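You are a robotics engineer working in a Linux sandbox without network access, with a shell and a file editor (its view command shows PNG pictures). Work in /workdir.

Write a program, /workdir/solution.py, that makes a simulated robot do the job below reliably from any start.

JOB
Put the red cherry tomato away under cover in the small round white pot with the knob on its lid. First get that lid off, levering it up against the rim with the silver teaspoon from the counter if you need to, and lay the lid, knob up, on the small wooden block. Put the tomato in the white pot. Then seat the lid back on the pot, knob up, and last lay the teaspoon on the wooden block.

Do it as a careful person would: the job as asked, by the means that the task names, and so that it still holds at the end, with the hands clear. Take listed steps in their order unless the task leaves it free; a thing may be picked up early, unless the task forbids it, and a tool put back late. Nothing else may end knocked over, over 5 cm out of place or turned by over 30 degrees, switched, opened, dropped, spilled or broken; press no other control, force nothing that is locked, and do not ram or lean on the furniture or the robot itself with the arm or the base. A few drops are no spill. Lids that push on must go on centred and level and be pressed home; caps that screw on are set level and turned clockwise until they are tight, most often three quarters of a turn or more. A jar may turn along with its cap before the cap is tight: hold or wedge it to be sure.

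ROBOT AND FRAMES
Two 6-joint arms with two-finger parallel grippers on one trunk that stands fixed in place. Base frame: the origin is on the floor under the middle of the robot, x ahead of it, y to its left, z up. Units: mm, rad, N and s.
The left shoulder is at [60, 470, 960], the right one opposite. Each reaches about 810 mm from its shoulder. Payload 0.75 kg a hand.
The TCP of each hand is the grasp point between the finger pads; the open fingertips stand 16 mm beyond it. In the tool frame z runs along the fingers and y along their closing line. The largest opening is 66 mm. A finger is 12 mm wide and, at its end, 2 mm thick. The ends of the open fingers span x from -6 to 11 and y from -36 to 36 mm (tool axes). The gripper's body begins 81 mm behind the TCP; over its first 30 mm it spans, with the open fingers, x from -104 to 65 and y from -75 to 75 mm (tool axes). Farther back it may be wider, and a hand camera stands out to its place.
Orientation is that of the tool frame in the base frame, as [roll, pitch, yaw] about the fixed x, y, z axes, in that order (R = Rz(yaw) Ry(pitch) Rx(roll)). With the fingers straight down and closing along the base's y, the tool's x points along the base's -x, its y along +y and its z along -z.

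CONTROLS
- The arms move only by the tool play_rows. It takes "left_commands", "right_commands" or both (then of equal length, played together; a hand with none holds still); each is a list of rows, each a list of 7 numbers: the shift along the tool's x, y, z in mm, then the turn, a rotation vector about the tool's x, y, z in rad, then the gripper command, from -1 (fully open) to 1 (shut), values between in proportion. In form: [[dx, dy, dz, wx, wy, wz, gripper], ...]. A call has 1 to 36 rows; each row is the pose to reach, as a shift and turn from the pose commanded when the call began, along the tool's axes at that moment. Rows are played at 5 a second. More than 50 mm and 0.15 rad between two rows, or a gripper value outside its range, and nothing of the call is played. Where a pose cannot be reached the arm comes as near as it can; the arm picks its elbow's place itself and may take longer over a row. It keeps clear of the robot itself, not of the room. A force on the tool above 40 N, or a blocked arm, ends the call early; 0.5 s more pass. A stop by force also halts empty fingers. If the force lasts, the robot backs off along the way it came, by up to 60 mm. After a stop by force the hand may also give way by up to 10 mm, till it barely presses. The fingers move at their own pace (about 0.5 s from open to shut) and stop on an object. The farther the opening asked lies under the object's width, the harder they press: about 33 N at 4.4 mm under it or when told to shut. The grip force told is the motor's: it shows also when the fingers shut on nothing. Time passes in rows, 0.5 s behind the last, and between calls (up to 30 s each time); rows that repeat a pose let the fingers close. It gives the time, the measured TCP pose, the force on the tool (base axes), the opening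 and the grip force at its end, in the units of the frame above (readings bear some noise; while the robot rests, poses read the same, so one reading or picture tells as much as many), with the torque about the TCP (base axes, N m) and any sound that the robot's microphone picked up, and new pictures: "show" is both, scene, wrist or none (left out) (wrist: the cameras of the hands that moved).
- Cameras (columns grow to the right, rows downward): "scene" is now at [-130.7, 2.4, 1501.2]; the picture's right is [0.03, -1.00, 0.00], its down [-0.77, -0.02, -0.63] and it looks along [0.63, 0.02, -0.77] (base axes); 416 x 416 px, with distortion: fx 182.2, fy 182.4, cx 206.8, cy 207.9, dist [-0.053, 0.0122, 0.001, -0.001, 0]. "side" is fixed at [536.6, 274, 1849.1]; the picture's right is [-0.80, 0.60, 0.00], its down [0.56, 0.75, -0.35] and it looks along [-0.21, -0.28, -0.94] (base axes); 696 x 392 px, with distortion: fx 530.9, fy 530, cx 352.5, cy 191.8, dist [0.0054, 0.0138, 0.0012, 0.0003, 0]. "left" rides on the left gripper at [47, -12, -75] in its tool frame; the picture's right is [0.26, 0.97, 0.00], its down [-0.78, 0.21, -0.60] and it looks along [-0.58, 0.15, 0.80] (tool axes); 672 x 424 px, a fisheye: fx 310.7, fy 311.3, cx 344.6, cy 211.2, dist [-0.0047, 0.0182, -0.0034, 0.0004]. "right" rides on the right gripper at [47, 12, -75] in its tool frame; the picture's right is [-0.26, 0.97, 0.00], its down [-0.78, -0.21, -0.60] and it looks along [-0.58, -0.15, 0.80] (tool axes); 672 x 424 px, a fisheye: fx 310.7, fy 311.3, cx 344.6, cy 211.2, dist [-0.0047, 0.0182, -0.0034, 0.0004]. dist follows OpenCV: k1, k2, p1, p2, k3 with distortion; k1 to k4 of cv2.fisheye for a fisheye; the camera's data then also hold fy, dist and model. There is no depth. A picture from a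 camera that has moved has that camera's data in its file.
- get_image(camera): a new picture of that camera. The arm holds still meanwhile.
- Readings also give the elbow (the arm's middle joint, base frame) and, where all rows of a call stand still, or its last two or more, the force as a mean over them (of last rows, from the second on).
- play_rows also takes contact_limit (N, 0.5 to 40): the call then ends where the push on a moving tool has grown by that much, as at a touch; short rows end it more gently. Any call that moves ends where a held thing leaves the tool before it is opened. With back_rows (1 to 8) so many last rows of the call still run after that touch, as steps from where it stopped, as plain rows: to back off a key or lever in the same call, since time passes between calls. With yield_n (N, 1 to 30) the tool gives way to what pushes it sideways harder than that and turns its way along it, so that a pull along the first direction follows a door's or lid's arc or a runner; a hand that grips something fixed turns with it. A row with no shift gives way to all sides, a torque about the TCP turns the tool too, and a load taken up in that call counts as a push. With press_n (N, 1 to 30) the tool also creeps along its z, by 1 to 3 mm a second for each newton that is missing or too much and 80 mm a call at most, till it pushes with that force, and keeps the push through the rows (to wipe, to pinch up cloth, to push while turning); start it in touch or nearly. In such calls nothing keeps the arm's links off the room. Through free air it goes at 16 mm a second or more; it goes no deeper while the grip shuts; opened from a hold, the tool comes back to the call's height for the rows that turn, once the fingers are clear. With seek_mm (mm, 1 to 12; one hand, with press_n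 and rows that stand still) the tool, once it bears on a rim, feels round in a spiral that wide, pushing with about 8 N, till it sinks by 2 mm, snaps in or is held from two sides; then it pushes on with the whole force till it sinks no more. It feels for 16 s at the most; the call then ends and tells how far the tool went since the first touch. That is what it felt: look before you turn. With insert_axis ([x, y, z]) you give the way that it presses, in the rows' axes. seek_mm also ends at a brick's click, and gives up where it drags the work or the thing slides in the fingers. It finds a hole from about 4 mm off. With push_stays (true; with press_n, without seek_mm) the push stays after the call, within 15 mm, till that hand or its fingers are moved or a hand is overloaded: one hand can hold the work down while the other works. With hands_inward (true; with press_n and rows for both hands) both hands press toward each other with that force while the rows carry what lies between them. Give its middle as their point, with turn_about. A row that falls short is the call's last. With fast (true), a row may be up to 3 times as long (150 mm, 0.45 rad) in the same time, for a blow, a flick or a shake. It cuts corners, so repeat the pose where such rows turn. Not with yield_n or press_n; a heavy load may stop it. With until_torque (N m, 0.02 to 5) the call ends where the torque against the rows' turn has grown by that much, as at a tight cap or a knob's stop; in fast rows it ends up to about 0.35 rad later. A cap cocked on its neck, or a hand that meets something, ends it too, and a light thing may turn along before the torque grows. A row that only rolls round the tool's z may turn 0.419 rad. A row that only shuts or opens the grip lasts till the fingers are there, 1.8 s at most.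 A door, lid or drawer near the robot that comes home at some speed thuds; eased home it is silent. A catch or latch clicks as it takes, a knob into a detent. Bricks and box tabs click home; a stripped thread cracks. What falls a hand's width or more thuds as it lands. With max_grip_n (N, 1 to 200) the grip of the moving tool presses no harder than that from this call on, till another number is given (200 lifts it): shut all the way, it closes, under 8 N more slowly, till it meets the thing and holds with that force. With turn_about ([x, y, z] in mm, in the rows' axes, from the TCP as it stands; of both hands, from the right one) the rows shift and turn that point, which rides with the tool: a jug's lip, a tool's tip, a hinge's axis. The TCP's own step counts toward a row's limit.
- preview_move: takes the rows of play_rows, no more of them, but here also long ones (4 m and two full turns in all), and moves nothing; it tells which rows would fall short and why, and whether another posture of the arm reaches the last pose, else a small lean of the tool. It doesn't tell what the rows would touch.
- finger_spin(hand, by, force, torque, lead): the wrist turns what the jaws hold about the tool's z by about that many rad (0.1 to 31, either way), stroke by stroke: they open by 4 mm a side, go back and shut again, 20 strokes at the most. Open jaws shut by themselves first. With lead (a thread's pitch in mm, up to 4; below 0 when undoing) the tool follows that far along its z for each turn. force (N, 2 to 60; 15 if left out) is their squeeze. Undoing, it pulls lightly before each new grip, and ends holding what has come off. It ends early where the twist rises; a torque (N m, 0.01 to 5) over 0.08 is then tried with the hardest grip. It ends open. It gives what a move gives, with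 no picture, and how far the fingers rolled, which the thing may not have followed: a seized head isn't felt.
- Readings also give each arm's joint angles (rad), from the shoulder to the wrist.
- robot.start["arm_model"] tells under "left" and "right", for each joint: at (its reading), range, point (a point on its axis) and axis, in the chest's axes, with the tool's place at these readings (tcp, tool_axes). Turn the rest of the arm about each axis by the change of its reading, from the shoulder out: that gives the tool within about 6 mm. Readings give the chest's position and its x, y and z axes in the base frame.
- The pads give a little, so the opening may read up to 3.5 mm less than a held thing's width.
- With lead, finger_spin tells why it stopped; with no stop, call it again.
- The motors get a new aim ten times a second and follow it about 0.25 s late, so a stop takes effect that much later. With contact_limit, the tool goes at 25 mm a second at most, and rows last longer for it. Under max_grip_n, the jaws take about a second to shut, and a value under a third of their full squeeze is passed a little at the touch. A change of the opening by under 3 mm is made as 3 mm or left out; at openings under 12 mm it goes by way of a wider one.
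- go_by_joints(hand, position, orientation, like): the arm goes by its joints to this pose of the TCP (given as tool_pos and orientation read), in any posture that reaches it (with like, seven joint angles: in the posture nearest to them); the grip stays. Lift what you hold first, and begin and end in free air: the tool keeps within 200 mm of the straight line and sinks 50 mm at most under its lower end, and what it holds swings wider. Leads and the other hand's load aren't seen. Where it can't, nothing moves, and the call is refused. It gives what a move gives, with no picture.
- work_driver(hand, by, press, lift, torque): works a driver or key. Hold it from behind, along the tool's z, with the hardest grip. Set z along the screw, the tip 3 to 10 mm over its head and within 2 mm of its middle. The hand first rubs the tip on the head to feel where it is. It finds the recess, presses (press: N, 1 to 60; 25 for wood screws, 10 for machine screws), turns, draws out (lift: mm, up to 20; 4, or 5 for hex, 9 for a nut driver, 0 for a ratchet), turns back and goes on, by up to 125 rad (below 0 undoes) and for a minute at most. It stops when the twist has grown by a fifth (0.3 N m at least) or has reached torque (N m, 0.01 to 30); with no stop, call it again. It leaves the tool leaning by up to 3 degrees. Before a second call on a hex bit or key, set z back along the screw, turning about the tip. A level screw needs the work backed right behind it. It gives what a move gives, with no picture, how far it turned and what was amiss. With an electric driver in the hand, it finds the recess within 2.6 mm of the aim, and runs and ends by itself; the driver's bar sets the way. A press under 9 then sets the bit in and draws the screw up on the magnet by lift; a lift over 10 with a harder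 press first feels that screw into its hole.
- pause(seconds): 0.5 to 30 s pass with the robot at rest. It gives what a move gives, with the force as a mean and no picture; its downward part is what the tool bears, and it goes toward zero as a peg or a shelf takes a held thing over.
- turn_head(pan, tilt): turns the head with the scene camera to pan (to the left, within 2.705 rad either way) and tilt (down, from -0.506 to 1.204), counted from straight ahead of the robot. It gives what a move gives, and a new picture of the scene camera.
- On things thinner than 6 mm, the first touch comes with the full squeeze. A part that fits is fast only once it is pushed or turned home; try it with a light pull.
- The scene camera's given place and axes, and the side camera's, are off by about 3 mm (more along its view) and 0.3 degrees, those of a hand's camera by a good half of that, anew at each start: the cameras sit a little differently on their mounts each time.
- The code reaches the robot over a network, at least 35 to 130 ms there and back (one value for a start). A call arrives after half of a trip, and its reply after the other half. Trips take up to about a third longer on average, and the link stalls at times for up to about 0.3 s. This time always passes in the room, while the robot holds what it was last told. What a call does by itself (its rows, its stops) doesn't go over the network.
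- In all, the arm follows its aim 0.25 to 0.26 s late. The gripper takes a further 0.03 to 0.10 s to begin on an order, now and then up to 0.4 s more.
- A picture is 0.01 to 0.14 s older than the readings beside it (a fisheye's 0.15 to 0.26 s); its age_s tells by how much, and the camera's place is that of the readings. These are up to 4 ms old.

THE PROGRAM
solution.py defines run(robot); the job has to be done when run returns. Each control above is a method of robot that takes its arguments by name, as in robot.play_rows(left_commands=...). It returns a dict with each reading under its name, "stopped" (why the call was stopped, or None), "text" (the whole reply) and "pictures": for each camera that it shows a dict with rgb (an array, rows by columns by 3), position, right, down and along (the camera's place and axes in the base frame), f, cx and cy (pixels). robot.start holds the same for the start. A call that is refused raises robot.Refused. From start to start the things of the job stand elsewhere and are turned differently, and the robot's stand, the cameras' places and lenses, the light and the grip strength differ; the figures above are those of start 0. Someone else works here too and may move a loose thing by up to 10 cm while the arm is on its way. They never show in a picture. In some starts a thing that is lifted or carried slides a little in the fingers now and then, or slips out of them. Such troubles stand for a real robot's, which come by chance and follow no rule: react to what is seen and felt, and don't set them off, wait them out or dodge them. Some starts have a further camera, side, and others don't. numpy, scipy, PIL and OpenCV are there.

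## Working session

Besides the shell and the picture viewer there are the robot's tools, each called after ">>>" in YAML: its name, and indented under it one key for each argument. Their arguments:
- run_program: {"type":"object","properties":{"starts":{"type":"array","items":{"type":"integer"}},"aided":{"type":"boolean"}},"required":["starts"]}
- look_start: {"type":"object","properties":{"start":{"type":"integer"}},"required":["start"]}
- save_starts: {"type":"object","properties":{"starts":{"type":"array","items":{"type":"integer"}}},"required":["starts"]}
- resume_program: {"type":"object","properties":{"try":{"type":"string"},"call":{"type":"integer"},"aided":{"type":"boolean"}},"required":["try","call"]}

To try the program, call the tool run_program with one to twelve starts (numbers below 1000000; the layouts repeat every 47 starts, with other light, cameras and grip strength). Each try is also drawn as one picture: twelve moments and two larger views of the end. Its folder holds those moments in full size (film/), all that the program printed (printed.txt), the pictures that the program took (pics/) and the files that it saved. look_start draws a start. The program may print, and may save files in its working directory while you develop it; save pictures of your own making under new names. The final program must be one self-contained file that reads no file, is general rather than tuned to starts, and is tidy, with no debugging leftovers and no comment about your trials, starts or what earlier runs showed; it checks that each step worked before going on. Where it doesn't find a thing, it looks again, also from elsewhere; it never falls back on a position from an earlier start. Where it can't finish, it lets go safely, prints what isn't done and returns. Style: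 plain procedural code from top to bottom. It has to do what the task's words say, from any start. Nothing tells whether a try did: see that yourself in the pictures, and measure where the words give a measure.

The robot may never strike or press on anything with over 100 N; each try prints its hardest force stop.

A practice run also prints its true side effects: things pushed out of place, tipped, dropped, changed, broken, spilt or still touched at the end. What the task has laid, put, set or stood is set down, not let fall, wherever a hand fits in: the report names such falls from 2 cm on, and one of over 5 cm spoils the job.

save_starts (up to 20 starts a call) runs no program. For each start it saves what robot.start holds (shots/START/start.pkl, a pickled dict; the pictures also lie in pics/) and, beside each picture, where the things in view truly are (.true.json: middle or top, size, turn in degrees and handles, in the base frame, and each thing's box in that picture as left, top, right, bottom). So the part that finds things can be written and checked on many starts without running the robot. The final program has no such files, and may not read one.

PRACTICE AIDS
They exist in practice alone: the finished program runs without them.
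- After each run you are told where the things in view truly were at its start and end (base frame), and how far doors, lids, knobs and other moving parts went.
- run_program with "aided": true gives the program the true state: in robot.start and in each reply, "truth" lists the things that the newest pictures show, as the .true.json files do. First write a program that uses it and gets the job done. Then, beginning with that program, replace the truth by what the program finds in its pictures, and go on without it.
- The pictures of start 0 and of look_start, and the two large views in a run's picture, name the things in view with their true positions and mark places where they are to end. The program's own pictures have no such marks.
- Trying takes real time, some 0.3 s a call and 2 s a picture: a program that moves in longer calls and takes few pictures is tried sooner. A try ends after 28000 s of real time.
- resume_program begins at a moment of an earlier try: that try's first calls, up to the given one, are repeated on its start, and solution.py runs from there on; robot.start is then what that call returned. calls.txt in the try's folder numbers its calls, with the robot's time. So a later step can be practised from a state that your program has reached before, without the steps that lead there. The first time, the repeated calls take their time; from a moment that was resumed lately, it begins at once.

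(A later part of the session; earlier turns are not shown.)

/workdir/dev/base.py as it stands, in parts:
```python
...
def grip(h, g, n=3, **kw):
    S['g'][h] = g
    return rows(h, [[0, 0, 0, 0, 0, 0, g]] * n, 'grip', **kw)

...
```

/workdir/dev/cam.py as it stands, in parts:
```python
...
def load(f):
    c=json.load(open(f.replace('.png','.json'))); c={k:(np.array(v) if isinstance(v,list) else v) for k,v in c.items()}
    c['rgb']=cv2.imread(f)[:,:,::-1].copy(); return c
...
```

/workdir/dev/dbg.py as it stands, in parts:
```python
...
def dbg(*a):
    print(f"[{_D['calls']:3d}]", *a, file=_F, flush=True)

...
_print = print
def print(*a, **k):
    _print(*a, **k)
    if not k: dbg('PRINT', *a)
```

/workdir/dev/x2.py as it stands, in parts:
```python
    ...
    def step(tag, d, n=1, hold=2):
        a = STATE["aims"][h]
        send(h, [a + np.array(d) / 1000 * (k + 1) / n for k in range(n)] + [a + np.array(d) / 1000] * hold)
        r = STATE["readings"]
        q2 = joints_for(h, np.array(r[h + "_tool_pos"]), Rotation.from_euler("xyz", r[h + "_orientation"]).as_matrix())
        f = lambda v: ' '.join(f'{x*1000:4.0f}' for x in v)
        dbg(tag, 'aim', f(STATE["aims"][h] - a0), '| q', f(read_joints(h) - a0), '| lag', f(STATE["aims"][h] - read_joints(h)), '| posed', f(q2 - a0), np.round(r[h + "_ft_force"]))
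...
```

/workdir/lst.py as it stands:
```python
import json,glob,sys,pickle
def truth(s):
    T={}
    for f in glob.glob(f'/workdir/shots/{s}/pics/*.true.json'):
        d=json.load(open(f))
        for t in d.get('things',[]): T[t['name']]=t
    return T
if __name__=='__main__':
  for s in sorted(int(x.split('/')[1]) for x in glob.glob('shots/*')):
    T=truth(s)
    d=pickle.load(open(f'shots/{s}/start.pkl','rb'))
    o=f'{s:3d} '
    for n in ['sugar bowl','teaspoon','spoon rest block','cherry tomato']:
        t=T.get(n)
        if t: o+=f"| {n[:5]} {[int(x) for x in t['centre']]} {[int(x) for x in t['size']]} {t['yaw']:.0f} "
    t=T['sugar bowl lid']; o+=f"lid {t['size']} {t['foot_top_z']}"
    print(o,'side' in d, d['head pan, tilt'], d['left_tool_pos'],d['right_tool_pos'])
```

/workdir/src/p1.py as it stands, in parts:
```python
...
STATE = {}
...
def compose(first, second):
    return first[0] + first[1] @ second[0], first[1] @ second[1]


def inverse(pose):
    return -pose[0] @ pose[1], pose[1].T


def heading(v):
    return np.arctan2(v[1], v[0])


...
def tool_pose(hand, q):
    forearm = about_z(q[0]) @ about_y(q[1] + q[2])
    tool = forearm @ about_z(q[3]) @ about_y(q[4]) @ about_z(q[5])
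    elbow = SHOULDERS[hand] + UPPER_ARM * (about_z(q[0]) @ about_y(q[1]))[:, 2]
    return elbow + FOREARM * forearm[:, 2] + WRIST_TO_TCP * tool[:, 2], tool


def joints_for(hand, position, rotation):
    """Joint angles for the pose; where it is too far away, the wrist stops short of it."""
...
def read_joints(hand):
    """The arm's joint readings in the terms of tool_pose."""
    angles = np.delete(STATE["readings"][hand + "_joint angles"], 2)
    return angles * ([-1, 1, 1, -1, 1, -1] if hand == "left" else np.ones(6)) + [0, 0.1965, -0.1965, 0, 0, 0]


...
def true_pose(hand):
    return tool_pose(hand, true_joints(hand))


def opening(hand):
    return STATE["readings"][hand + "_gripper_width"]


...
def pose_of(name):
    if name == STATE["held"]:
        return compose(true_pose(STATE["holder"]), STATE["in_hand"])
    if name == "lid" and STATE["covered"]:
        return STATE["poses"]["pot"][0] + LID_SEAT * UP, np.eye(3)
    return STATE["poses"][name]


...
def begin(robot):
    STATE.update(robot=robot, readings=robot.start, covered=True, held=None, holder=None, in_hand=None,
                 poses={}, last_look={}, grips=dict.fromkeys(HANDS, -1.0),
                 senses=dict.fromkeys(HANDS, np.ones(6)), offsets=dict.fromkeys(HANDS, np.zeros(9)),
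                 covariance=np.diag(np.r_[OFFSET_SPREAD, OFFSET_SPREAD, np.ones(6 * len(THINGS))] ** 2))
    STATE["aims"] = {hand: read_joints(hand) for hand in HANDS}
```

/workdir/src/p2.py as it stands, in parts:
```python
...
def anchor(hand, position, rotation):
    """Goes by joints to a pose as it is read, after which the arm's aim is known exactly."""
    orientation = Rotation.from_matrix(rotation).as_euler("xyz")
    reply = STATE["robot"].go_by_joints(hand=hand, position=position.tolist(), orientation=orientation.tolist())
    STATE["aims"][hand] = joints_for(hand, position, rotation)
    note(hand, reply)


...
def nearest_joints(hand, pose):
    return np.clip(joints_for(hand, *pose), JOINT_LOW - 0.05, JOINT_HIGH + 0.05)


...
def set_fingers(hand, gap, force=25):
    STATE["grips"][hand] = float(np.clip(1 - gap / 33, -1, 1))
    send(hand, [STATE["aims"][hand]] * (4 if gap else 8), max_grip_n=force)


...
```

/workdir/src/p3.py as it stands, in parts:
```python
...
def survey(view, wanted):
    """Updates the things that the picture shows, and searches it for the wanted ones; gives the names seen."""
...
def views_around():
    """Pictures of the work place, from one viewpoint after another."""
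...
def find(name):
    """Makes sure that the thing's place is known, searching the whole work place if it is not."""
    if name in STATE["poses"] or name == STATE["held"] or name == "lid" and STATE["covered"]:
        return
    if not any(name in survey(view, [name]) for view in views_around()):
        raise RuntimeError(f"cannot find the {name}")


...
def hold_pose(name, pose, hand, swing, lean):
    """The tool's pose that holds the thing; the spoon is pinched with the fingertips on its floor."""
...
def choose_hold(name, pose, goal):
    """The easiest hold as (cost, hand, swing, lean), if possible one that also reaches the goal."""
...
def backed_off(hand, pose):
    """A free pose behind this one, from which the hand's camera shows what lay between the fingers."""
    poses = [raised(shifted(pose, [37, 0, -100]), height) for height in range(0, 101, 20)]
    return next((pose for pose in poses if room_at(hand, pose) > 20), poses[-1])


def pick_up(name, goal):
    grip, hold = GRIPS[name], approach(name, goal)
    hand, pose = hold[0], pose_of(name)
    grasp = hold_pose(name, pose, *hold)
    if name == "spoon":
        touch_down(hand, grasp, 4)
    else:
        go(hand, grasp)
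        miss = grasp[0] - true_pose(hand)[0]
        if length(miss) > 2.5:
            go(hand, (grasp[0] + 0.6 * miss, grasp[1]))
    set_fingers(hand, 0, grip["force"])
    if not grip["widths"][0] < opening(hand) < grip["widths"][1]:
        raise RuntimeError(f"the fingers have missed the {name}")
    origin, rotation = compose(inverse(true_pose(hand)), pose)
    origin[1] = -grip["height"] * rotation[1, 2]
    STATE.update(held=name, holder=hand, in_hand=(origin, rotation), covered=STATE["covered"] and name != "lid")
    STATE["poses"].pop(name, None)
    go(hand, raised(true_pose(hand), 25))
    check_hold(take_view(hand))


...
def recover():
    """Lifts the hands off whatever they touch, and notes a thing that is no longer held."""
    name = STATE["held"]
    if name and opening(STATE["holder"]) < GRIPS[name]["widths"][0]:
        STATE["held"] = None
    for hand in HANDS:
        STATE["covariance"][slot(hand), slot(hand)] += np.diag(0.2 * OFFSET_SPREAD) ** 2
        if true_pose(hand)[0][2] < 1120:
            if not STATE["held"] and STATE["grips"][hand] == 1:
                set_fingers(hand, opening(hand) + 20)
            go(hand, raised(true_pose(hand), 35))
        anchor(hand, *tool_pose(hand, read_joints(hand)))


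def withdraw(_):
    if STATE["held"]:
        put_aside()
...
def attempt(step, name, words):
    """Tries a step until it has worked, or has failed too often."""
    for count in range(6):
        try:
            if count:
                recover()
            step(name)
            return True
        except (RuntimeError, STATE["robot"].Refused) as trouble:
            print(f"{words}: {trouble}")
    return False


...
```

```bash
cd /workdir; cat dev/build.sh; cat dev/dbg.py; cat dev/mock.py
```

```text
#!/bin/bash
cd /workdir
if [ "$1" = final ]; then cat src/p1.py src/p2.py src/p3.py > solution.py; else cat src/p1.py src/p2.py src/p3.py dev/dbg.py > solution.py; fi
python3 -c "import ast;ast.parse(open('/workdir/solution.py').read())" && wc -l solution.py


# ======================================================== development logging
import pickle as _pickle, copy as _copy, time as _time, traceback as _tb
np.set_printoptions(suppress=True, linewidth=220)
_NM = {'pot': 'sugar bowl', 'block': 'spoon rest block', 'tomato': 'cherry tomato', 'spoon': 'teaspoon', 'crock': 'salt crock', 'lid': 'sugar bowl lid'}
_D = {'views': [], 'truth': {}, 'calls': 0, 'moves': []}
_F = open('dbg.txt', 'w')
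def dbg(*a):
    print(f"[{_D['calls']:3d}]", *a, file=_F, flush=True)

class _Robot:
    def __init__(self, robot):
        self._r = robot; self.start = robot.start; self.Refused = robot.Refused; self._t(robot.start)
    def _t(self, r):
        for x in r.get('truth') or []: _D['truth'][x['name']] = x
    def __getattr__(self, n):
        f = getattr(self._r, n)
        def g(**kw):
            r = f(**kw); _D['calls'] += 1; self._t(r)
            if r.get('stopped'): dbg('   STOPPED', r['stopped'], '|', r['text'][:300].replace('\n', ' '))
            for k in r:
                if 'sound' in k and r[k]: dbg('   SOUND', r[k])
            return r
        return g

def _wrap(name, before=None, after=None):
    f = globals()[name]
    def g(*a, **k):
        if before: before(*a, **k)
        r = f(*a, **k)
        if after: after(r, *a, **k)
        return r
    globals()[name] = g

def _snap():
    return _copy.deepcopy({k: ({a: b for a, b in v.items() if a not in ('pictures', 'truth', 'arm_model')} if k == 'readings' else v) for k, v in STATE.items() if k != 'robot'})

def _tv(view, camera):
    view['id'] = len(_D['views'])
    pic = {k: view[k] for k in ('position', 'right', 'down', 'along', 'f', 'fy', 'cx', 'cy', 'dist', 'model')}
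    _D['views'].append({'camera': camera, 'pic': pic, 'png': cv2.imencode('.png', np.asarray(view['rgb']))[1], 'state': _snap(), 'truth': _copy.deepcopy(_D['truth']), 'fits': [], 'call': _D['calls']})
    dbg(f"VIEW {view['id']} {camera}", *( [true_pose(camera)[0].round(1), f"lean {180-np.degrees(tilt(true_pose(camera)[1])):.0f}"] if camera in HANDS else []))
_wrap('take_view', after=_tv)

def _terr(name, pose):
    t = _D['truth'].get(_NM[name])
    if not t: return ''
    c = pose[0] + pose[1] @ [0, 0, t['size'][2] / 2 if name != 'spoon' else 3.5]
    o = f"err {(c - t['centre']).round(1)}"
    if name in HALF_TURNS: o += f" {(np.degrees(heading(pose[1][:,0]))-t['yaw']+90*HALF_TURNS[name])%(180*HALF_TURNS[name])-90*HALF_TURNS[name]:.0f}deg"
    return o

def _draw(view, name, pose, ok):
    if 'id' in view:
        _D['views'][view['id']]['fits'].append((name, project(view, outline(shape(name), pose, view['eye'], 90)[0]), ok))

def _learn(r, view, name, fitted):
    _draw(view, name, STATE['poses'][name] if r else fitted['pose'], r)
    dbg(f"   {name:6s} q{fitted['quality']:.2f} s{fitted['share']:.2f} at {STATE['poses'][name][0].round(1)}", _terr(name, STATE['poses'][name]), '' if r else 'REJECTED')
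_wrap('learn', after=_learn)

def _fit(r, view, image, free, name, guess, cov):
    _D['fit'] = r
_wrap('fit', after=_fit)

def _hold(r, view):
    n = STATE['held']; f = _D['fit']; _draw(view, n, pose_of(n), True)
    g = compose(STATE['in_hand'], (GRIPS[n]['height'] * UP, np.eye(3)))[0]
    dbg(f"   HOLD {n}", f and f"q{f['quality']:.2f} s{f['share']:.2f}", 'grip pt', g.round(1), 'up', STATE['in_hand'][1][:, 2].round(3), f"tilt {np.degrees(tilt(pose_of(n)[1])):.1f}", 'at', pose_of(n)[0].round(1), _terr(n, pose_of(n)), 'w', opening(STATE['holder']))
_wrap('check_hold', after=_hold)

def _follow(r, hand, path, step):
    p = tool_pose(hand, path[-1])[0]; R = STATE['readings']
    e = (true_joints(hand) - path[-1]) * 1000
    dbg(f"  move {hand} n{len(path)} to {p.round(1)} e {(true_pose(hand)[0]-p).round(1)} dq {e.round().astype(int)} s {STATE['senses'][hand].astype(int)} F {np.round(R[hand+'_ft_force'])}")
    _D['moves'].append((hand, read_joints(hand), STATE['aims'][hand].copy(), STATE['senses'][hand].copy(), path[-1] - STATE['offsets'][hand][:6], len(path), True, STATE['held']))
_wrap('follow', after=_follow)
_wrap('set_fingers', after=lambda r, hand, gap, force=25: dbg(f"  fingers {hand} {gap:.0f} -> {opening(hand)} f {STATE['readings'][hand+'_grip_force']}"))
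_wrap('tomato_in_pot', after=lambda r: dbg('IN POT', r))
_wrap('stopover', after=lambda r, *a: dbg('STOPOVER', r[0].round()))
_wrap('choose_hold', after=lambda r, *a: STATE['held'] or dbg('CHOOSE', a[0], a[2], f"{r[0]:.2f}", r[1], np.degrees(r[2:]).round()))
for _n in ('pick_up', 'line_up', 'set_down', 'put_aside', 'views_around', 'recover', 'feel_around', 'touch_down', 'seat_on_pot', 'put_in_pot'):
    if _n in globals(): _wrap(_n, before=lambda *a, _n=_n: dbg(_n.upper(), *[x for x in a if isinstance(x, (str, list))][:2]))

_run = run
def run(robot):
    t0 = _time.process_time()
    try:
        _run(_Robot(robot))
    except Exception:
        dbg(_tb.format_exc()); print(_tb.format_exc()[-600:])
    finally:
        dbg('END', STATE['readings'].get('clock'), 'cpu', round(_time.process_time() - t0), {h: (STATE['offsets'][h] * ([1000] * 6 + [1] * 3)).round() for h in HANDS})
        _D.pop('fit', None)
        _pickle.dump(_D, open('log.pkl', 'wb'))

_print = print
def print(*a, **k):
    _print(*a, **k)
    if not k: dbg('PRINT', *a)
"""Kinematic stand-in for the robot, to exercise the program's logic offline.  usage: mock.py starts [seed] [trouble]"""
import sys,os,time,pickle,types,traceback; sys.path.insert(0,'/workdir')
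import numpy as np, cv2
from lst import truth
from scipy.spatial.transform import Rotation
SRC=''.join(open(f'/workdir/src/{p}.py').read() for p in ('p1','p2','p3'))
G=types.ModuleType('g'); exec(SRC,G.__dict__)
NM={'pot':'sugar bowl','block':'spoon rest block','tomato':'cherry tomato','spoon':'teaspoon','crock':'salt crock','lid':'sugar bowl lid'}
COL={'pot':(245,245,245),'lid':(250,250,250),'block':(232,190,120),'tomato':(200,52,25),'spoon':(190,190,197),'crock':(200,25,35)}
class Refused(Exception): pass
class Mock:
    Refused=Refused
    def __init__(s,start,seed,trouble):
        s.rng=r=np.random.default_rng(seed); s.trouble=trouble; d=pickle.load(open(f'/workdir/shots/{start}/start.pkl','rb')); T=truth(start)
        s.P={n:(np.r_[T[NM[n]]['centre'][:2],915.],G.about_z(np.radians(T[NM[n]]['yaw']))) for n in NM if NM[n] in T}
        s.P.setdefault('crock',(s.P['pot'][0]+[160,-210,0],np.eye(3)))
        s.P['lid']=(s.P['pot'][0]+[0,0,58],np.eye(3)); s.P0=dict(s.P)
        s.off={h:r.normal(size=6)*G.OFFSET_SPREAD[:6]*.8 for h in G.HANDS}
        G.STATE['readings']=d; s.q={h:G.read_joints(h) for h in G.HANDS}; s.aim=dict(s.q); s.w={h:66. for h in G.HANDS}
        s.cam={c:{k:v for k,v in p.items() if k!='rgb'} for c,p in d['pictures'].items()}; s.size={c:np.asarray(p['rgb']).shape for c,p in d['pictures'].items()}
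        s.mount={h:G.compose(G.inverse(G.tool_pose(h,s.q[h])),(np.array(s.cam[h]['position']),np.array([s.cam[h][k] for k in('right','down','along')]).T)) for h in G.HANDS}
        s.held=None; s.clock=0; s.events=[]; s.moved=0; s.slips=0; s.start=s.reply(); s.start['pictures']={}
    def tool(s,h): return G.tool_pose(h,s.q[h]+s.off[h])
    def reply(s,stopped=None):
        o={'stopped':stopped,'clock':round(s.clock,1),'text':''}
        for h in G.HANDS:
            a=(s.q[h]-[0,.1965,-.1965,0,0,0])*([-1,1,1,-1,1,-1] if h=='left' else np.ones(6))
            o.update({h+'_joint angles':np.insert(a,2,0).round(3).tolist(),h+'_gripper_width':s.w[h],h+'_ft_force':[0,0,0],h+'_grip_force':0})
        o['truth']=[{'name':NM[n],'size':[0,0,2*z],'centre':p[0]+p[1][:,2]*z,'yaw':np.degrees(G.heading(p[1][:,0]))} for n,p in s.P.items() for z in [3.5 if n=='spoon' else 0]]
        return o
    def floor(s,n,p):
        d=G.length((p-s.P['pot'][0])[:2]); l=abs((p-s.P['block'][0])@s.P['block'][1])
        if n=='tomato' and d<34 and not s.covered(): return 923
        if n=='lid' and d<25: return 973 if d<3 else 980
        return 955 if l[0]<70 and l[1]<40 else 915
    def covered(s): return G.length(s.P['lid'][0]-s.P['pot'][0]-[0,0,58])<10
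    def drop(s,slip=False):
        n=s.held[1]; p,R=s.P[n]; s.held=None; p=p.copy()
        if slip and n=='tomato' and s.floor(n,p)!=923: p[:2]+=s.rng.normal(size=2)*30; p[0]=max(p[0],s.P0['spoon'][0][0]-40)
        z=s.floor(n,p); d=(p-s.P['pot'][0])*[1,1,0]; need={'lid':86,'tomato':61,'spoon':60}[n]
        if z in(915,955) and G.length(d)<need: p=p+G.unit(d)*(need-G.length(d)); z=s.floor(n,p)
        if z==973: p[:2]=s.P['pot'][0][:2]
        if z==923: p[:2]=s.P['pot'][0][:2]+14*G.unit(s.rng.normal(size=2))
        if p[2]-z>(45 if z==923 else 20) or slip: s.events.append(f"{'slip' if slip else 'FALL'} {n} {p[2]-z:.0f}->{z}")
        s.P[n]=(np.r_[p[:2],z],G.about_z(G.heading(R[:,0]))); 
    def move(s,h,aim):
        s.aim[h]=aim; q0=s.q[h]
        s.q[h]=np.clip(q0,aim-G.friction_lag(aim,np.ones(6)),aim-G.friction_lag(aim,-np.ones(6))) 
        for _ in range(40):
            t=s.tool(h); low=G.hand_points(t,s.w[h])[:,2].min()-915
            if s.held and s.held[0]==h:
                n=s.held[1]; s.P[n]=G.compose(t,s.held[2]); low=min(low,s.P[n][0][2]-s.floor(n,s.P[n][0])+(9 if n=='tomato' else 0))
            if low>-.2: break
            s.q[h]=s.q[h]-[0,.001,0,0,0,0]
        G.STATE.update(poses={k:v for k,v in s.P.items() if k in('pot','block','crock')},held=None,covered=False)
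        if G.clearance(G.hand_points(t,s.w[h])+[0,0,4],('pot',) if s.w[h]<40 and G.length((t[0]-s.P['pot'][0])[:2])<35 else ())==0 and 'BUMP' not in s.events[-1:]: s.events.append('BUMP'); s.bump=(h,t[0].round(),s.w[h],s.held and s.held[1],s.clock)
        return G.length(s.q[h]-q0)>1e-3
    def play_rows(s,left_commands=None,right_commands=None,max_grip_n=None):
        h='left' if left_commands else 'right'; rows=np.array(left_commands or right_commands); base=G.tool_pose(h,s.aim[h]); last=np.zeros(7)
        assert 1<=len(rows)<=36
        for row in rows:
            if G.length(row[:3]-last[:3])>50 or G.length(G.turn_vector(G.turn(last[3:6]).T@G.turn(row[3:6])))>.15: raise Refused('row too long')
            last=row
        for row in rows:
            s.clock+=.2; moving=s.move(h,G.joints_for(h,*G.compose(base,(row[:3],G.turn(row[3:6]))))); w=33*(1-row[6]); t=s.tool(h)
            mine=s.held and s.held[0]==h
            if mine and w>s.w[h]: s.drop()
            elif mine:
                if moving and s.slips<2 and s.P[s.held[1]][0][2]>s.floor(s.held[1],t[0])+10 and s.rng.random()<s.trouble*.012:
                    s.drop(True); s.slips+=1; s.w[h]=0.; s.aim[h]=s.q[h]; return s.reply('the held thing left the tool')
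                continue
            elif w<s.w[h]:
                for n,wd in(('lid',18.5),('tomato',27.5),('spoon',9.5)):
                    g=(s.P[n][0]+G.GRIPS[n]['height']*G.UP-t[0])@t[1]
                    if w<wd<s.w[h] and abs(g[0]-2)<8 and abs(g[1])<s.w[h]/2 and 0<g[2]<(21 if n=='spoon' else 16):
                        s.P[n]=(s.P[n][0]-g[1]*t[1][:,1],s.P[n][1]); s.held=(h,n,G.compose(G.inverse(t),s.P[n])); w=wd
            s.w[h]=w
            if moving and s.moved<2 and s.rng.random()<s.trouble*.002: s.shove()
        s.clock+=.7
        return s.reply()
    def shove(s):
        n=s.rng.choice(['pot','block','tomato','spoon']); d=np.r_[s.rng.uniform(-70,70,2),0]
        if s.P[n][0][2]!=915 or s.held and s.held[1]==n or min(G.length(s.tool(h)[0]-s.P[n][0]-e) for h in G.HANDS for e in(0,d))<130: return
        G.STATE.update(poses={k:v for k,v in s.P.items() if k!=n and v[0][2]==915},held=None,covered=False)
        pts=s.P[n][0]+d+np.concatenate(G.SHAPES[n])@s.P[n][1].T
        if G.clearance(pts)<15 or pts[:,0].min()<s.P0['spoon'][0][0]-70 or pts[:,1].max()>340: return
        for k in ('lid','tomato','spoon'):
            if k!=n and not(s.held and s.held[1]==k) and s.P[k][0][2]in{'pot':(923,973),'block':(955,)}.get(n,()): s.P[k]=(s.P[k][0]+d,s.P[k][1])
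        s.P[n]=(s.P[n][0]+d,s.P[n][1]); s.moved+=1; s.events.append(f'moved {n} {d[:2].round()}')
    def go_by_joints(s,hand,position,orientation):
        s.move(hand,G.joints_for(hand,np.array(position),Rotation.from_euler('xyz',orientation).as_matrix())); s.clock+=2; return s.reply()
    def get_image(s,camera):
        c=dict(s.cam[camera]); v={'dist':np.zeros(5),'model':'radial','fy':c['f'],**c}
        if camera in G.HANDS:
            e,A=G.compose(G.tool_pose(camera,s.q[camera]),s.mount[camera]); c.update(position=e,right=A[:,0],down=A[:,1],along=A[:,2])
            v['eye'],v['axes']=G.compose(s.tool(camera),s.mount[camera])
        else: v['eye'],v['axes']=np.array(c['position'])+[2,-2,1],np.array([c['right'],c['down'],c['along']]).T
        H,W,_=s.size[camera]; im=np.full((2*H,2*W,3),(60,65,62),np.uint8); items=[]
        def px(p): return ((G.project(v,p)+.25)*2*16).clip(-3e4,6e4).astype(np.int32)
        def add(pts,col,d=None):
            if ((pts-v['eye'])@v['axes'][:,2]).min()>1: items.append((d or G.length(pts.mean(0)-v['eye']),px(pts),col))
        for n,(p,R) in s.P.items():
            d=G.length(p-v['eye'])-(p[2]-915)*2
            if n=='tomato' and p[2]==923: continue
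            for part in G.SHAPES[n]:
                if n in('block','spoon'):
                    hull=part[G.ConvexHull(part).vertices] if 0 else part; part=np.concatenate([part,G.fill(part[::max(1,len(part)//12)],6)])
                add(p+part@R.T,COL[n],d)
            if n=='pot':
                add(p+G.lathe([(34.5,65)]),(175,175,175),d-.1)
                t=s.P['tomato'][0]+[0,0,13.6]; k=(980-t[2])/(v['eye'][2]-t[2]+1e-9); m=t+k*(v['eye']-t)
                if t[2]==936.6 and G.length((m-p)[:2])<36: add(s.P['tomato'][0]+G.SHAPES['tomato'][0],COL['tomato'],d-.2)
        for h in G.HANDS:
            t=s.tool(h)
            for part in G.FINGER:
                for f in G.both_fingers(G.fill(part,4),s.w[h]): add(t[0]+f@t[1].T,(45,45,45),-500 if h==camera else None)
        for d,p,col in sorted(items,key=lambda i:-i[0]): cv2.fillConvexPoly(im,cv2.convexHull(p),col,cv2.LINE_AA,4)
        c['rgb']=cv2.GaussianBlur(cv2.resize(im,(W,H),interpolation=cv2.INTER_AREA),(3,3),.6); s.clock+=.2
        return {**s.reply(),'pictures':{camera:c}}
    def verdict(s):
        z={n:s.P[n][0][2] for n in('lid','tomato','spoon')}
        return 'OK  ' if z=={'lid':973,'tomato':923,'spoon':955} and not s.held else f'FAIL {z}'
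if __name__=='__main__':
    seed=int(sys.argv[2]) if len(sys.argv)>2 else 0; trouble=float(sys.argv[3]) if len(sys.argv)>3 else 0
    for st in eval(f'np.r_[{sys.argv[1]}]'):
        os.makedirs(f'/workdir/runs/m{st}',exist_ok=True); os.chdir(f'/workdir/runs/m{st}')
        M=types.ModuleType('m'); out=[]; M.print=lambda *a,**k: print(*a,**k) if k else out.append(' '.join(map(str,a)))
        exec(compile(SRC+open('/workdir/dev/dbg.py').read(),'solution.py','exec'),M.__dict__)
        r=Mock(st,seed*100+st,trouble); t0=time.time(); M.run(r)
        print(st,r.verdict(),f'{r.clock:.0f}s real {time.time()-t0:.0f}',r.events,getattr(r,'bump',''),[o[-330:] if 'Error' in o else o.split(': ',1)[-1][-45:] for o in out][:8],flush=True)
```

```bash
cd /workdir; ls runs | tail -30; ls runs/010_start3; cat runs/010_start3/dbg.txt | cut -c1-200 | head -90
```

```text
009_start6
009_start7
010_start10
010_start14
010_start16
010_start17
010_start3
010_start4
010_start6
010_start7
m0
m1
m10
m11
m12
m13
m14
m15
m16
m17
m18
m19
m2
m3
m4
m5
m6
m7
m8
m9
calls.txt
dbg.txt
film
film.png
log.pkl
pics
printed.txt
solution.py
[  2] VIEW 0 scene
[  2]    pot    q1.00 s1.00 at [488.2  52.1 915. ] err [-1.8  2.1  0.5] 
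[  2]    block  q1.00 s1.00 at [470.2 254.1 915. ] err [-0.8  2.1 -0. ] -0deg 
[  2]    tomato q0.93 s1.00 at [ 474.3 -300.9  915. ] err [-3.7  3.1 -0.5] 
[  2]    spoon  q1.00 s1.00 at [425.6 -50.6 915. ] err [-2.4  2.4  0.5] 0deg 
[  2]    crock  q1.00 s1.00 at [ 644.7 -156.6  915. ]  
[  2] PICK_UP lid block
[  2] CHOOSE lid block 0.88 left [ 0. 25.]
[  3]   fingers left 48 -> 47.9 f 0.0
[  4]   move left n16 to [ 432.8  106.1 1087.6] e [0.4 1.3 0.5] dq [ 2 -3  4  0 -2  0] s [-1  1 -1 -1 -1  1] F [-12.  12.  -6.]
[  5] VIEW 1 left [ 433.2  107.4 1088. ] lean 25
[  5]    pot    q1.00 s0.98 at [490.3  48.6 915. ] err [ 0.3 -1.4  0.5] 
[  5]    spoon  q0.99 s0.96 at [427.2 -52.1 915. ] err [-0.8  0.9  0.5] -0deg 
[  5]    block  q0.88 s0.34 at [471.  252.4 915. ] err [0.  0.4 0. ] -0deg 
[  6]   move left n4 to [ 477.3   61.  1044.3] e [-0.3  1.2 -1.9] dq [1 0 5 1 2 3] s [-1  1 -1  1  1  1] F [-14.  16.  -6.]
[  7] VIEW 2 left [ 476.9   62.2 1042.4] lean 25
[  7]    spoon  q0.98 s0.81 at [428.1 -52.7 915. ] err [0.1 0.3 0.5] -0deg 
[  7]    pot    q0.97 s0.73 at [490.   48.5 915. ] err [ 0.  -1.5  0.5] 
[  8]   move left n6 to [ 488.9   49.6 1012.6] e [ 0.4 -0.1 -0.8] dq [ 1  5 -7 -3  6  9] s [-1  1 -1  1 -1 -1] F [-13.  14.  -2.]
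[  9]   fingers left 0 -> 18.5 f 23.2
[ 10]   move left n5 to [ 489.8   48.1 1038.7] e [-0.2  0.2 -3.3] dq [ 0 -1 12  0 -8  7] s [-1  1 -1  1  1 -1] F [-18.  18.  -9.]
[ 11] VIEW 3 left [ 489.7   48.2 1035.4] lean 25
[ 11]    HOLD lid q0.89 s0.38 grip pt [2. 1. 9.] up [-0.434 -0.002 -0.901] tilt 0.7 at [491.7  47.9 994.9] err [ 0.8 -2.3 -0.1] w 18.5
[ 11] LINE_UP lid block
[ 12] VIEW 4 left [ 489.7   48.2 1035.4] lean 25
[ 13]   move left n12 to [ 408.4  142.  1023.5] e [-0.5 -0.6 -1. ] dq [-1  4 -3 -3  5  2] s [-1  1  1  1 -1 -1] F [ 1. -2.  6.]
[ 14] VIEW 5 left [ 407.9  141.4 1022.5] lean 25
[ 14]    HOLD lid q0.97 s0.70 grip pt [1.3 0.9 9.1] up [-0.438  0.003 -0.899] tilt 0.7 at [410.4 140.9 982.2] err [ 2.6 -2.1  0.2] w 18.5
[ 14]    spoon  q0.95 s0.91 at [428.9 -53.4 915. ] err [ 0.9 -0.4  0.5] -0deg 
[ 14]    block  q0.95 s0.70 at [474.4 250.6 914.9] err [ 3.4 -1.4 -0.1] -0deg 
[ 14]    pot    q0.80 s0.23 at [490.6  48.  915.2] err [ 0.6 -2.1  0.7] 
[ 15]   move left n6 to [ 471.1  251.2 1017.1] e [-0.5 -0.2 -0.9] dq [ 1  3 -3 -6  6  6] s [ 1 -1  1 -1 -1  1] F [13. -8.  2.]
[ 16] VIEW 6 left [ 470.7  251.  1016.2] lean 26
[ 16]    HOLD lid q0.97 s0.77 grip pt [1.2 1.  8.9] up [-0.44  -0.001 -0.898] tilt 0.5 at [473.3 250.7 976.2] err [ 1.4 -2.4  0.2] w 18.5
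[ 16]    pot    q0.89 s0.60 at [490.6  47.9 915.1] err [ 0.6 -2.1  0.6] 
[ 16]    block  q0.85 s0.36 at [474.1 250.  914.7] err [ 3.1 -2.1 -0.3] -0deg 
[ 16]    tomato q0.83 s0.29 at [ 474.8 -302.5  915. ] err [-3.2  1.5 -0.5] 
[ 16]    spoon  q0.83 s0.26 at [429.2 -54.1 915. ] err [ 1.2 -1.1  0.5] -0deg 
[ 16] SET_DOWN
[ 16] TOUCH_DOWN left
[ 17]   move left n5 to [471.1 250.7 990.8] e [ 0.9 -0.   5.3] dq [ 2 -8 -5 -2  1  0] s [ 1  1  1 -1 -1  1] F [ 5. -4. 15.]
[ 18]   fingers left 48 -> 47.9 f 0.1
[ 19]   move left n5 to [ 462.1  254.5 1018.2] e [-0.6  0.7 -0. ] dq [ 2 -3  4 -4 -1  4] s [ 1 -1 -1 -1  1  1] F [ 3. -1. -6.]
[ 20]   move left n4 to [ 403.9  287.9 1068.2] e [ 0.8  0.2 -0.4] dq [ 0  2 -1  2 -2  1] s [ 1 -1  1 -1  1  1] F [11. -8.  3.]
[ 21] VIEW 7 left [ 404.7  288.1 1067.8] lean 27
[ 21]    lid    q1.00 s1.00 at [481.1 260.5 955. ] err [ 3.1 -2.5  0. ] 
[ 21]    spoon  q0.92 s0.83 at [429.1 -54.2 915. ] err [ 1.1 -1.2  0.5] -0deg 
[ 21]    block  q0.94 s0.76 at [474.4 249.5 915. ] err [ 3.5 -2.5 -0. ] -0deg 
[ 21]    pot    q0.87 s0.33 at [491.   47.9 915.2] err [ 1.  -2.1  0.7] 
[ 21] PICK_UP tomato pot
[ 21] CHOOSE tomato pot 0.84 right [0. 0.]
[ 22]   move left n10 to [ 290.   451.2 1155. ] e [-0.  -1.1  1. ] dq [-3 -4  0 -2 -4  2] s [ 1 -1 -1 -1  1  1] F [ 1. -1. -7.]
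[ 24]   fingers right 52 -> 52.1 f 0.2
[ 25]   move right n10 to [ 442.8 -315.9 1035.6] e [ 1.2 -0.9  6.9] dq [  1  -8 -12  -9   5   2] s [ 1  1 -1 -1 -1 -1] F [-14.  -6.  -5.]
[ 26] VIEW 8 right [ 443.9 -316.8 1042.5] lean 1
[ 26]    tomato q0.93 s1.00 at [ 473.2 -303.9  915.1] err [-4.8  0.1 -0.4] 
[ 26]    spoon  q0.56 s0.31 at [428.3 -54.3 915. ] err [ 0.3 -1.3  0.5] -0deg 
[ 27]   move right n3 to [ 475.8 -306.8  970.6] e [ 1.5 -1.1  6.1] dq [-1 -8 -9 -6  6  3] s [-1  1  1  1 -1  1] F [-6. -1.  1.]
[ 28] VIEW 9 right [ 477.3 -307.9  976.7] lean 1
[ 28]    tomato q0.93 s1.00 at [ 477.8 -302.8  915.1] err [-0.2  1.3 -0.4] 
[ 29]   move right n7 to [ 479.7 -302.   935.7] e [ 3.7 -1.   6.1] dq [ -4  -4 -14  -3   5   1] s [-1  1  1  1 -1 -1] F [1. 1. 6.]
[ 30]   move right n2 to [ 477.5 -301.5  932. ] e [3.4 0.4 5.1] dq [ -1  -2 -15  -3   5   1] s [ 1  1  1  1 -1 -1] F [4. 1. 6.]
[ 31]   fingers right 0 -> 27.6 f 3.7
[ 32]   move right n5 to [ 480.7 -301.5  961.4] e [ 1.9 -0.1  5.4] dq [  0  -5 -10  -4   4   0] s [ 1 -1 -1  1  1 -1] F [ 1.  1. -8.]
[ 33] VIEW 10 right [ 482.6 -301.6  966.8] lean 1
[ 33]    HOLD tomato q0.73 s0.57 grip pt [1.6 0.6 7.5] up [-0.007 -0.002 -1.   ] tilt 0.9 at [ 481.2 -301.7  945.7] err [ 2.   1.4 -1.8] w 27.6
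[ 33] LINE_UP tomato pot
[ 34] VIEW 11 right [ 482.6 -301.6  966.8] lean 1
[ 35]   move right n11 to [ 511.6 -122.7 1006.3] e [ 1.4 -0.8  5.2] dq [  1  -5 -10 -29   7  24] s [ 1  1  1  1 -1 -1] F [-0. -1.  6.]
[ 36] VIEW 12 right [ 513.  -123.5 1011.5] lean 48
[ 36]    HOLD tomato q0.78 s0.59 grip pt [1.5 0.6 9. ] up [-0.007 -0.002 -1.   ] tilt 47.7 at [ 522.8 -111.2  995.2] err [ 3.3 -2.8 -8.7] w 27.6
[ 36]    block  q0.60 s0.34 at [475.3 250.6 915. ] err [ 4.4 -1.5 -0. ] 0deg 
[ 36]    spoon  q0.71 s0.25 at [431.1 -53.5 915. ] err [ 3.1 -0.5  0.5] 0deg REJECTED
[ 37] VIEW 13 scene
[ 37]    pot    q1.00 s1.00 at [489.6  50.2 915. ] err [-0.4  0.2  0.5] 
[ 37]    spoon  q1.00 s1.00 at [430.5 -53.2 915. ] err [ 2.5 -0.2  0.5] -0deg 
[ 37]    lid    q0.89 s1.00 at [481.7 262.  955.1] err [ 3.7 -1.   0.1] 
[ 37]    block  q0.98 s0.78 at [474.3 251.2 915. ] err [ 3.3 -0.8 -0. ] 0deg 
[ 38]   move right n7 to [ 480.8   39.5 1023.7] e [ 2.7 -0.2  3.6] dq [  0   3 -14 -19   6  10] s [ 1  1 -1 -1  1  1] F [-11. -13.  -4.]
[ 39] VIEW 14 right [ 483.5   39.3 1027.3] lean 48
[ 39]    HOLD tomato q0.54 s0.57 grip pt [1.5 0.6 9. ] up [-0.007 -0.002 -1.   ] tilt 47.9 at [ 493.2   51.7 1011.1] err [ 2.7 -2.9 -9.9] w 27.6
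[ 39]    lid    q0.77 s1.00 at [482.1 263.8 955. ] err [4.1 0.9 0. ] 
[ 39]    block  q0.84 s0.69 at [475.1 253.1 914.8] err [ 4.1  1.1 -0.2] 0deg 
[ 39]    pot    q0.94 s0.53 at [494.6  49.5 914.8] err [ 4.6 -0.5  0.3] 
[ 40]   move right n11 to [502.4  58.8 978.1] e [ 2.  -1.3  3.8] dq [  0  -2  -7 -20   7   8] s [-1  1 -1  1 -1  1] F [-16. -18.  -1.]
[ 41]   fingers right 34 -> 34.3 f 0.0
[ 42]   move right n9 to [ 485.7   38.8 1023.5] e [ 3.2 -2.1  3.3] dq [ -2  -1  -8 -20   5   3] s [-1 -1  1  1  1 -1] F [18. 19.  1.]
[ 43]   move right n22 to [ 290.  -451.2 1155. ] e [-0.8  0.6  4.6] dq [ 5 -9 -9 -2  0  2] s [-1 -1 -1  1  1 -1] F [ 1.  2. -8.]
[ 45] VIEW 15 left [ 285.8  449.  1154.3] lean 2
[ 46]   move left n19 to [ 546.    65.2 1081. ] e [0.7 0.2 0. ] dq [ 1  1 -1  0 -1  0] s [-1  1 -1 -1 -1 -1] F [-15.  13.  -6.]
```

```bash
cd /workdir; cp -r src old/src_010; python3 - <<'E'
p='src/p3.py'; s=open(p).read()
s=s.replace('''    if not any(name in survey(view, [name]) for view in views_around()):
        raise RuntimeError(f"cannot find the {name}")
''','''    if any(name in survey(view, [name]) for view in views_around()):
        return
    if name != "lid":
        raise RuntimeError(f"cannot find the {name}")
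    # White on white does not show: a lid that lies nowhere else is felt for on the pot.
    STATE["covered"] = True
''')
s=s.replace('''    set_fingers(hand, 0, grip["force"])
    if not grip["widths"][0] < opening(hand) < grip["widths"][1]:
        raise RuntimeError(f"the fingers have missed the {name}")
    origin, rotation = compose(inverse(true_pose(hand)), pose)
    origin[1] = -grip["height"] * rotation[1, 2]
    STATE.update(held=name, holder=hand, in_hand=(origin, rotation), covered=STATE["covered"] and name != "lid")
    STATE["poses"].pop(name, None)
''','''    set_fingers(hand, 0, grip["force"])
    STATE["poses"].pop(name, None)
    STATE["covered"] &= name != "lid"
    if not grip["widths"][0] < opening(hand) < grip["widths"][1]:
        raise RuntimeError(f"the fingers have missed the {name}")
    origin, rotation = compose(inverse(true_pose(hand)), pose)
    origin[1] = -grip["height"] * rotation[1, 2]
    STATE.update(held=name, holder=hand, in_hand=(origin, rotation))
''')
s=s.replace('''    for count in range(6):
        try:
            if count:
                recover()
            step(name)
            return True
        except (RuntimeError, STATE["robot"].Refused) as trouble:
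            print(f"{words}: {trouble}")
    return False
''','''    for _ in range(6):
        try:
            if STATE["upset"]:
                recover()
            step(name)
            return True
        except Exception as trouble:
            STATE["upset"] = True
            print(f"{words}: {trouble}")
    return False
''')
s=s.replace('''        anchor(hand, *tool_pose(hand, read_joints(hand)))


def withdraw''','''        anchor(hand, *tool_pose(hand, read_joints(hand)))
    STATE["upset"] = False


def withdraw''')
open(p,'w').write(s)
p='src/p1.py'; s=open(p).read()
s=s.replace('''                 poses={}, last_look={}, grips''','''                 upset=False, poses={}, last_look={}, grips''')
open(p,'w').write(s)
p='dev/dbg.py'; s=open(p).read()
s=s.replace('''    if not k: dbg('PRINT', *a)''','''    if not k: dbg('PRINT', *a)
    import sys
    e = sys.exc_info()[1]
    if not k and e is not None and type(e) is not RuntimeError: dbg(_tb.format_exc()); _print('BUG Error', repr(e)[:200])''')
open(p,'w').write(s)
E
timeout 570 python3 dev/mock.py 0:20 3 1 2>&1 | cut -c1-420
```

```text
0 OK   195s real 13 ['slip lid 98->915', 'BUMP'] ('left', array([438., 205., 968.]), np.float64(30.0), None, 182.79999999999848) ['arm was stopped: the held thing left the tool']
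1 OK   355s real 25 ['slip lid 22->973', 'slip lid 23->973', 'BUMP'] ('left', array([544., 199., 968.]), np.float64(30.0), None, 342.1999999999915) ['arm was stopped: the held thing left the tool', 'arm was stopped: the held thing left the tool']
2 OK   173s real 13 ['BUMP'] ('left', array([367., 261., 966.]), np.float64(30.0), None, 160.99999999999952) []
3 OK   215s real 17 ['moved spoon [44. 13.]', 'BUMP'] ('left', array([472., 249., 966.]), np.float64(30.0), None, 202.3999999999976) []
4 OK   215s real 16 ['slip tomato 44->915', 'slip tomato 45->923', 'BUMP'] ('left', array([467., 240., 965.]), np.float64(30.0), None, 202.59999999999746) ['arm was stopped: the held thing left the tool', 'arm was stopped: the held thing left the tool']
5 FAIL {'lid': np.float64(973.0), 'tomato': np.float64(923.0), 'spoon': np.float64(915.0)} 163s real 14 []  ['the left hand has no free way to its place', 'the left hand has no free way to its place', 'the left hand has no free way to its place', 'the left hand has no free way to its place', 'the left hand has no free way to its place', 'the left hand has no free way to its place', 'laying the teaspoon on the block']
6 OK   243s real 18 ['slip lid 43->955', 'BUMP'] ('left', array([487., 235., 969.]), np.float64(30.0), None, 230.89999999999628) ['arm was stopped: the held thing left the tool']
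7 OK   165s real 17 ['slip tomato 81->923', 'BUMP'] ('left', array([444., 229., 969.]), np.float64(30.0), None, 151.69999999999982) ['arm was stopped: the held thing left the tool']
8 OK   212s real 18 ['slip lid 99->915', 'slip spoon 25->915', 'BUMP'] ('left', array([505., 311., 966.]), np.float64(30.0), None, 199.99999999999793) ['arm was stopped: the held thing left the tool', 'arm was stopped: the held thing left the tool']
9 OK   250s real 15 ['slip lid 68->915', 'slip tomato 15->915', 'BUMP'] ('left', array([474., 268., 968.]), np.float64(30.0), None, 234.4999999999959) ['arm was stopped: the held thing left the tool', 'arm was stopped: the held thing left the tool']
10 FAIL {'lid': np.float64(915.0), 'tomato': np.float64(923.0), 'spoon': np.float64(915.0)} 341s real 25 ['slip lid 87->915', 'slip lid 86->915', 'moved pot [39. -2.]']  ['arm was stopped: the held thing left the tool', 'arm was stopped: the held thing left the tool', 'the fingers have missed the lid', 'the fingers have missed the lid', 'no hand can reach the lid', 'no hand can reach the lid', 'seating the lid on the
11 OK   200s real 29 ['moved spoon [ 66. -49.]', 'slip spoon 98->915', 'BUMP'] ('left', array([482., 280., 969.]), np.float64(30.0), None, 188.39999999999839) ['arm was stopped: the held thing left the tool']
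12 OK   237s real 23 ['slip tomato 91->923', 'moved spoon [60. 60.]', 'slip spoon 20->955', 'BUMP'] ('left', array([401., 268., 967.]), np.float64(30.0), None, 209.49999999999744) ['arm was stopped: the held thing left the tool', 'arm was stopped: the held thing left the tool']
13 OK   230s real 15 ['moved tomato [-12. -48.]', 'slip lid 10->955', 'slip spoon 21->955', 'BUMP'] ('left', array([458., 287., 967.]), np.float64(30.0), None, 203.6999999999977) ['arm was stopped: the held thing left the tool', 'arm was stopped: the held thing left the tool']
14 OK   236s real 25 ['slip lid 23->955', 'slip tomato 24->915', 'BUMP'] ('left', array([498., 286., 965.]), np.float64(30.0), None, 224.2999999999964) ['arm was stopped: the held thing left the tool', 'arm was stopped: the held thing left the tool']
15 OK   229s real 13 ['slip tomato 25->915', 'slip tomato 29->915', 'BUMP'] ('left', array([454., 278., 965.]), np.float64(30.0), None, 217.59999999999675) ['arm was stopped: the held thing left the tool', 'arm was stopped: the held thing left the tool']
16 OK   165s real 14 ['BUMP'] ('left', array([447., 245., 969.]), np.float64(30.0), None, 151.2999999999999) []
17 OK   170s real 14 ['slip tomato 83->923', 'moved block [ 3. 16.]', 'BUMP'] ('left', array([381., 249., 966.]), np.float64(30.0), None, 158.29999999999956) ['arm was stopped: the held thing left the tool']
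18 OK   205s real 14 ['slip tomato 29->915', 'BUMP'] ('left', array([380., 285., 967.]), np.float64(30.0), None, 191.59999999999795) ['arm was stopped: the held thing left the tool']
19 OK   268s real 18 ['slip tomato 28->915', 'slip lid 86->915', 'BUMP'] ('left', array([379., 269., 965.]), np.float64(30.0), None, 255.9999999999954) ['arm was stopped: the held thing left the tool', 'arm was stopped: the held thing left the tool']
```

```bash
cd /workdir; grep -n -A14 "PICK_UP spoon" runs/m5/dbg.txt | cut -c1-170 | head -30; echo; grep -n "PRINT\|CHOOSE\|fingers left 0\|fingers right 0\| lid " runs/m10/dbg.txt | cut -c1-150 | tail -32
```

```text
132:[ 66] PICK_UP spoon block
133-[ 66] CHOOSE spoon block 0.86 left [180.   0.]
134-[ 67]   fingers left 30 -> 30.0 f 0
135-[ 67] PRINT laying the teaspoon on the block: the left hand has no free way to its place
136-[ 67] RECOVER
137-[ 68]   move left n6 to [ 421.2  147.1 1134.5] e [ 0.  -0.1 -0.1] dq [0 0 0 0 0 0] s [ 1  1 -1 -1  1 -1] F [0 0 0]
138:[ 70] PICK_UP spoon block
139-[ 70] CHOOSE spoon block 0.86 left [180.   0.]
140-[ 71]   fingers left 30 -> 30.0 f 0
141-[ 71] PRINT laying the teaspoon on the block: the left hand has no free way to its place
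142-[ 71] RECOVER
143:[ 73] PICK_UP spoon block
144-[ 73] CHOOSE spoon block 0.86 left [180.   0.]
145-[ 74]   fingers left 30 -> 30.0 f 0
146-[ 74] PRINT laying the teaspoon on the block: the left hand has no free way to its place
147-[ 74] RECOVER
148:[ 76] PICK_UP spoon block
149-[ 76] CHOOSE spoon block 0.86 left [180.   0.]
150-[ 77]   fingers left 30 -> 30.0 f 0
151-[ 77] PRINT laying the teaspoon on the block: the left hand has no free way to its place
152-[ 77] RECOVER
153:[ 79] PICK_UP spoon block
154-[ 79] CHOOSE spoon block 0.86 left [180.   0.]
155-[ 80]   fingers left 30 -> 30.0 f 0
156-[ 80] PRINT laying the teaspoon on the block: the left hand has no free way to its place
157-[ 80] RECOVER
158:[ 82] PICK_UP spoon block
159-[ 82] CHOOSE spoon block 0.86 left [180.   0.]
160-[ 83]   fingers left 30 -> 30.0 f 0
161-[ 83] PRINT laying the teaspoon on the block: the left hand has no free way to its place

109:[ 54]   fingers left 0 -> 18.5 f 0
112:[ 56]    HOLD lid q0.99 s0.83 grip pt [ 2.3 -0.   8.5] up [-0.766  0.001 -0.643] tilt 0.1 at [505.4 186.8 980.3] err [-0.9 -0.7 -0.2] w 18.5
113:[ 56] LINE_UP lid pot
117:[ 59]    HOLD lid q0.98 s0.77 grip pt [ 1.9 -0.3  8.2] up [-0.766  0.001 -0.643] tilt 0.0 at [ 574.5  179.8 1001.3] err [-0.8 -0.7 -0.5] w 18.5
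121:[ 60] PRINT seating the lid on the pot: the left arm was stopped: the held thing left the tool
131:[ 67]    lid    q1.00 s1.00 at [569.4  93.2 915. ] err [-3.4  2.2  0. ] 
132:[ 67] PICK_UP lid pot
133:[ 67] CHOOSE lid pot 2.67 left [40. 50.]
137:[ 70]    lid    q1.00 s1.00 at [570.9  90.9 915. ] err [-1.9 -0.1 -0. ] 
142:[ 72]    lid    q1.00 s1.00 at [571.5  90.7 915. ] err [-1.3 -0.3 -0. ] 
146:[ 74]   fingers left 0 -> 18.5 f 0
149:[ 76]    HOLD lid q0.98 s0.83 grip pt [ 2.1 -0.   8.4] up [-0.766 -0.002 -0.643] tilt 0.1 at [571.9  90.9 940.7] err [-1.1 -0.2 -0.1] w 18.5
150:[ 76] LINE_UP lid pot
154:[ 79]    HOLD lid q0.98 s0.78 grip pt [1.5 0.1 8. ] up [-0.765 -0.003 -0.644] tilt 0.1 at [ 552.9  179.7 1001.6] err [-1.  -0.3 -0.2] w 18.5
158:[ 80] PRINT seating the lid on the pot: the left arm was stopped: the held thing left the tool
192:[103] PICK_UP lid pot
193:[103] CHOOSE lid pot 1.77 left [ 0. 50.]
203:[110]   fingers left 0 -> 0.0 f 0
204:[110] PRINT seating the lid on the pot: the fingers have missed the lid
238:[133] PICK_UP lid pot
239:[133] CHOOSE lid pot 2.63 right [ 0. 55.]
256:[142]   fingers right 0 -> 0.0 f 0
257:[142] PRINT seating the lid on the pot: the fingers have missed the lid
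283:[159]    lid    q0.99 s0.84 at [553.1 159.7 915. ] err [-2.2 -0.2  0. ] 
284:[159] PICK_UP lid pot
285:[159] CHOOSE lid pot inf left [0. 0.]
286:[159] PRINT seating the lid on the pot: no hand can reach the lid
288:[161] PICK_UP lid pot
289:[161] CHOOSE lid pot inf left [0. 0.]
290:[161] PRINT seating the lid on the pot: no hand can reach the lid
293:[165] PRINT not done: seating the lid on the pot
294:[165] PRINT not done: laying the teaspoon on the block
```

```bash
cd /workdir; cat > /tmp/d5.py <<'E'
import pickle,types,numpy as np
np.set_printoptions(suppress=True,precision=2)
G=types.ModuleType('g'); exec(''.join(open(f'/workdir/src/{p}.py').read() for p in ('p1','p2','p3')),G.__dict__)
D=pickle.load(open('/workdir/runs/m5/log.pkl','rb')); G.STATE.update(D['views'][-1]['state']); S=G.STATE
print({k:(v[0],np.degrees(G.heading(v[1][:,0]))) for k,v in S['poses'].items()})
c,*hold=G.choose_hold('spoon',G.pose_of('spoon'),'block'); h=G.hold_pose('spoon',G.pose_of('spoon'),*hold); b=G.backed_off('left',h)
print(h[0],G.joints_for('left',*h)); print(b[0],G.joints_for('left',*b), G.tool_pose('left',G.nearest_joints('left',b))[0])
E
python3 /tmp/d5.py
```

```text
{'pot': (array([463.48,  99.67, 915.  ]), np.float64(0.009498869410460253)), 'block': (array([411.29, 238.08, 915.09]), np.float64(97.97365059454098)), 'spoon': (array([378.72,  12.19, 914.98]), np.float64(-99.06971487551549)), 'crock': (array([ 620.12, -107.61,  915.  ]), np.float64(1.2371699420110553))}
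[379.04  14.16 931.98] [-0.96  0.99  0.56  0.    1.59 -2.37]
[ 373.21  -22.38 1031.98] [-1.    0.95  0.37  0.    1.82 -2.42] [ 349.79   14.44 1011.66]
```

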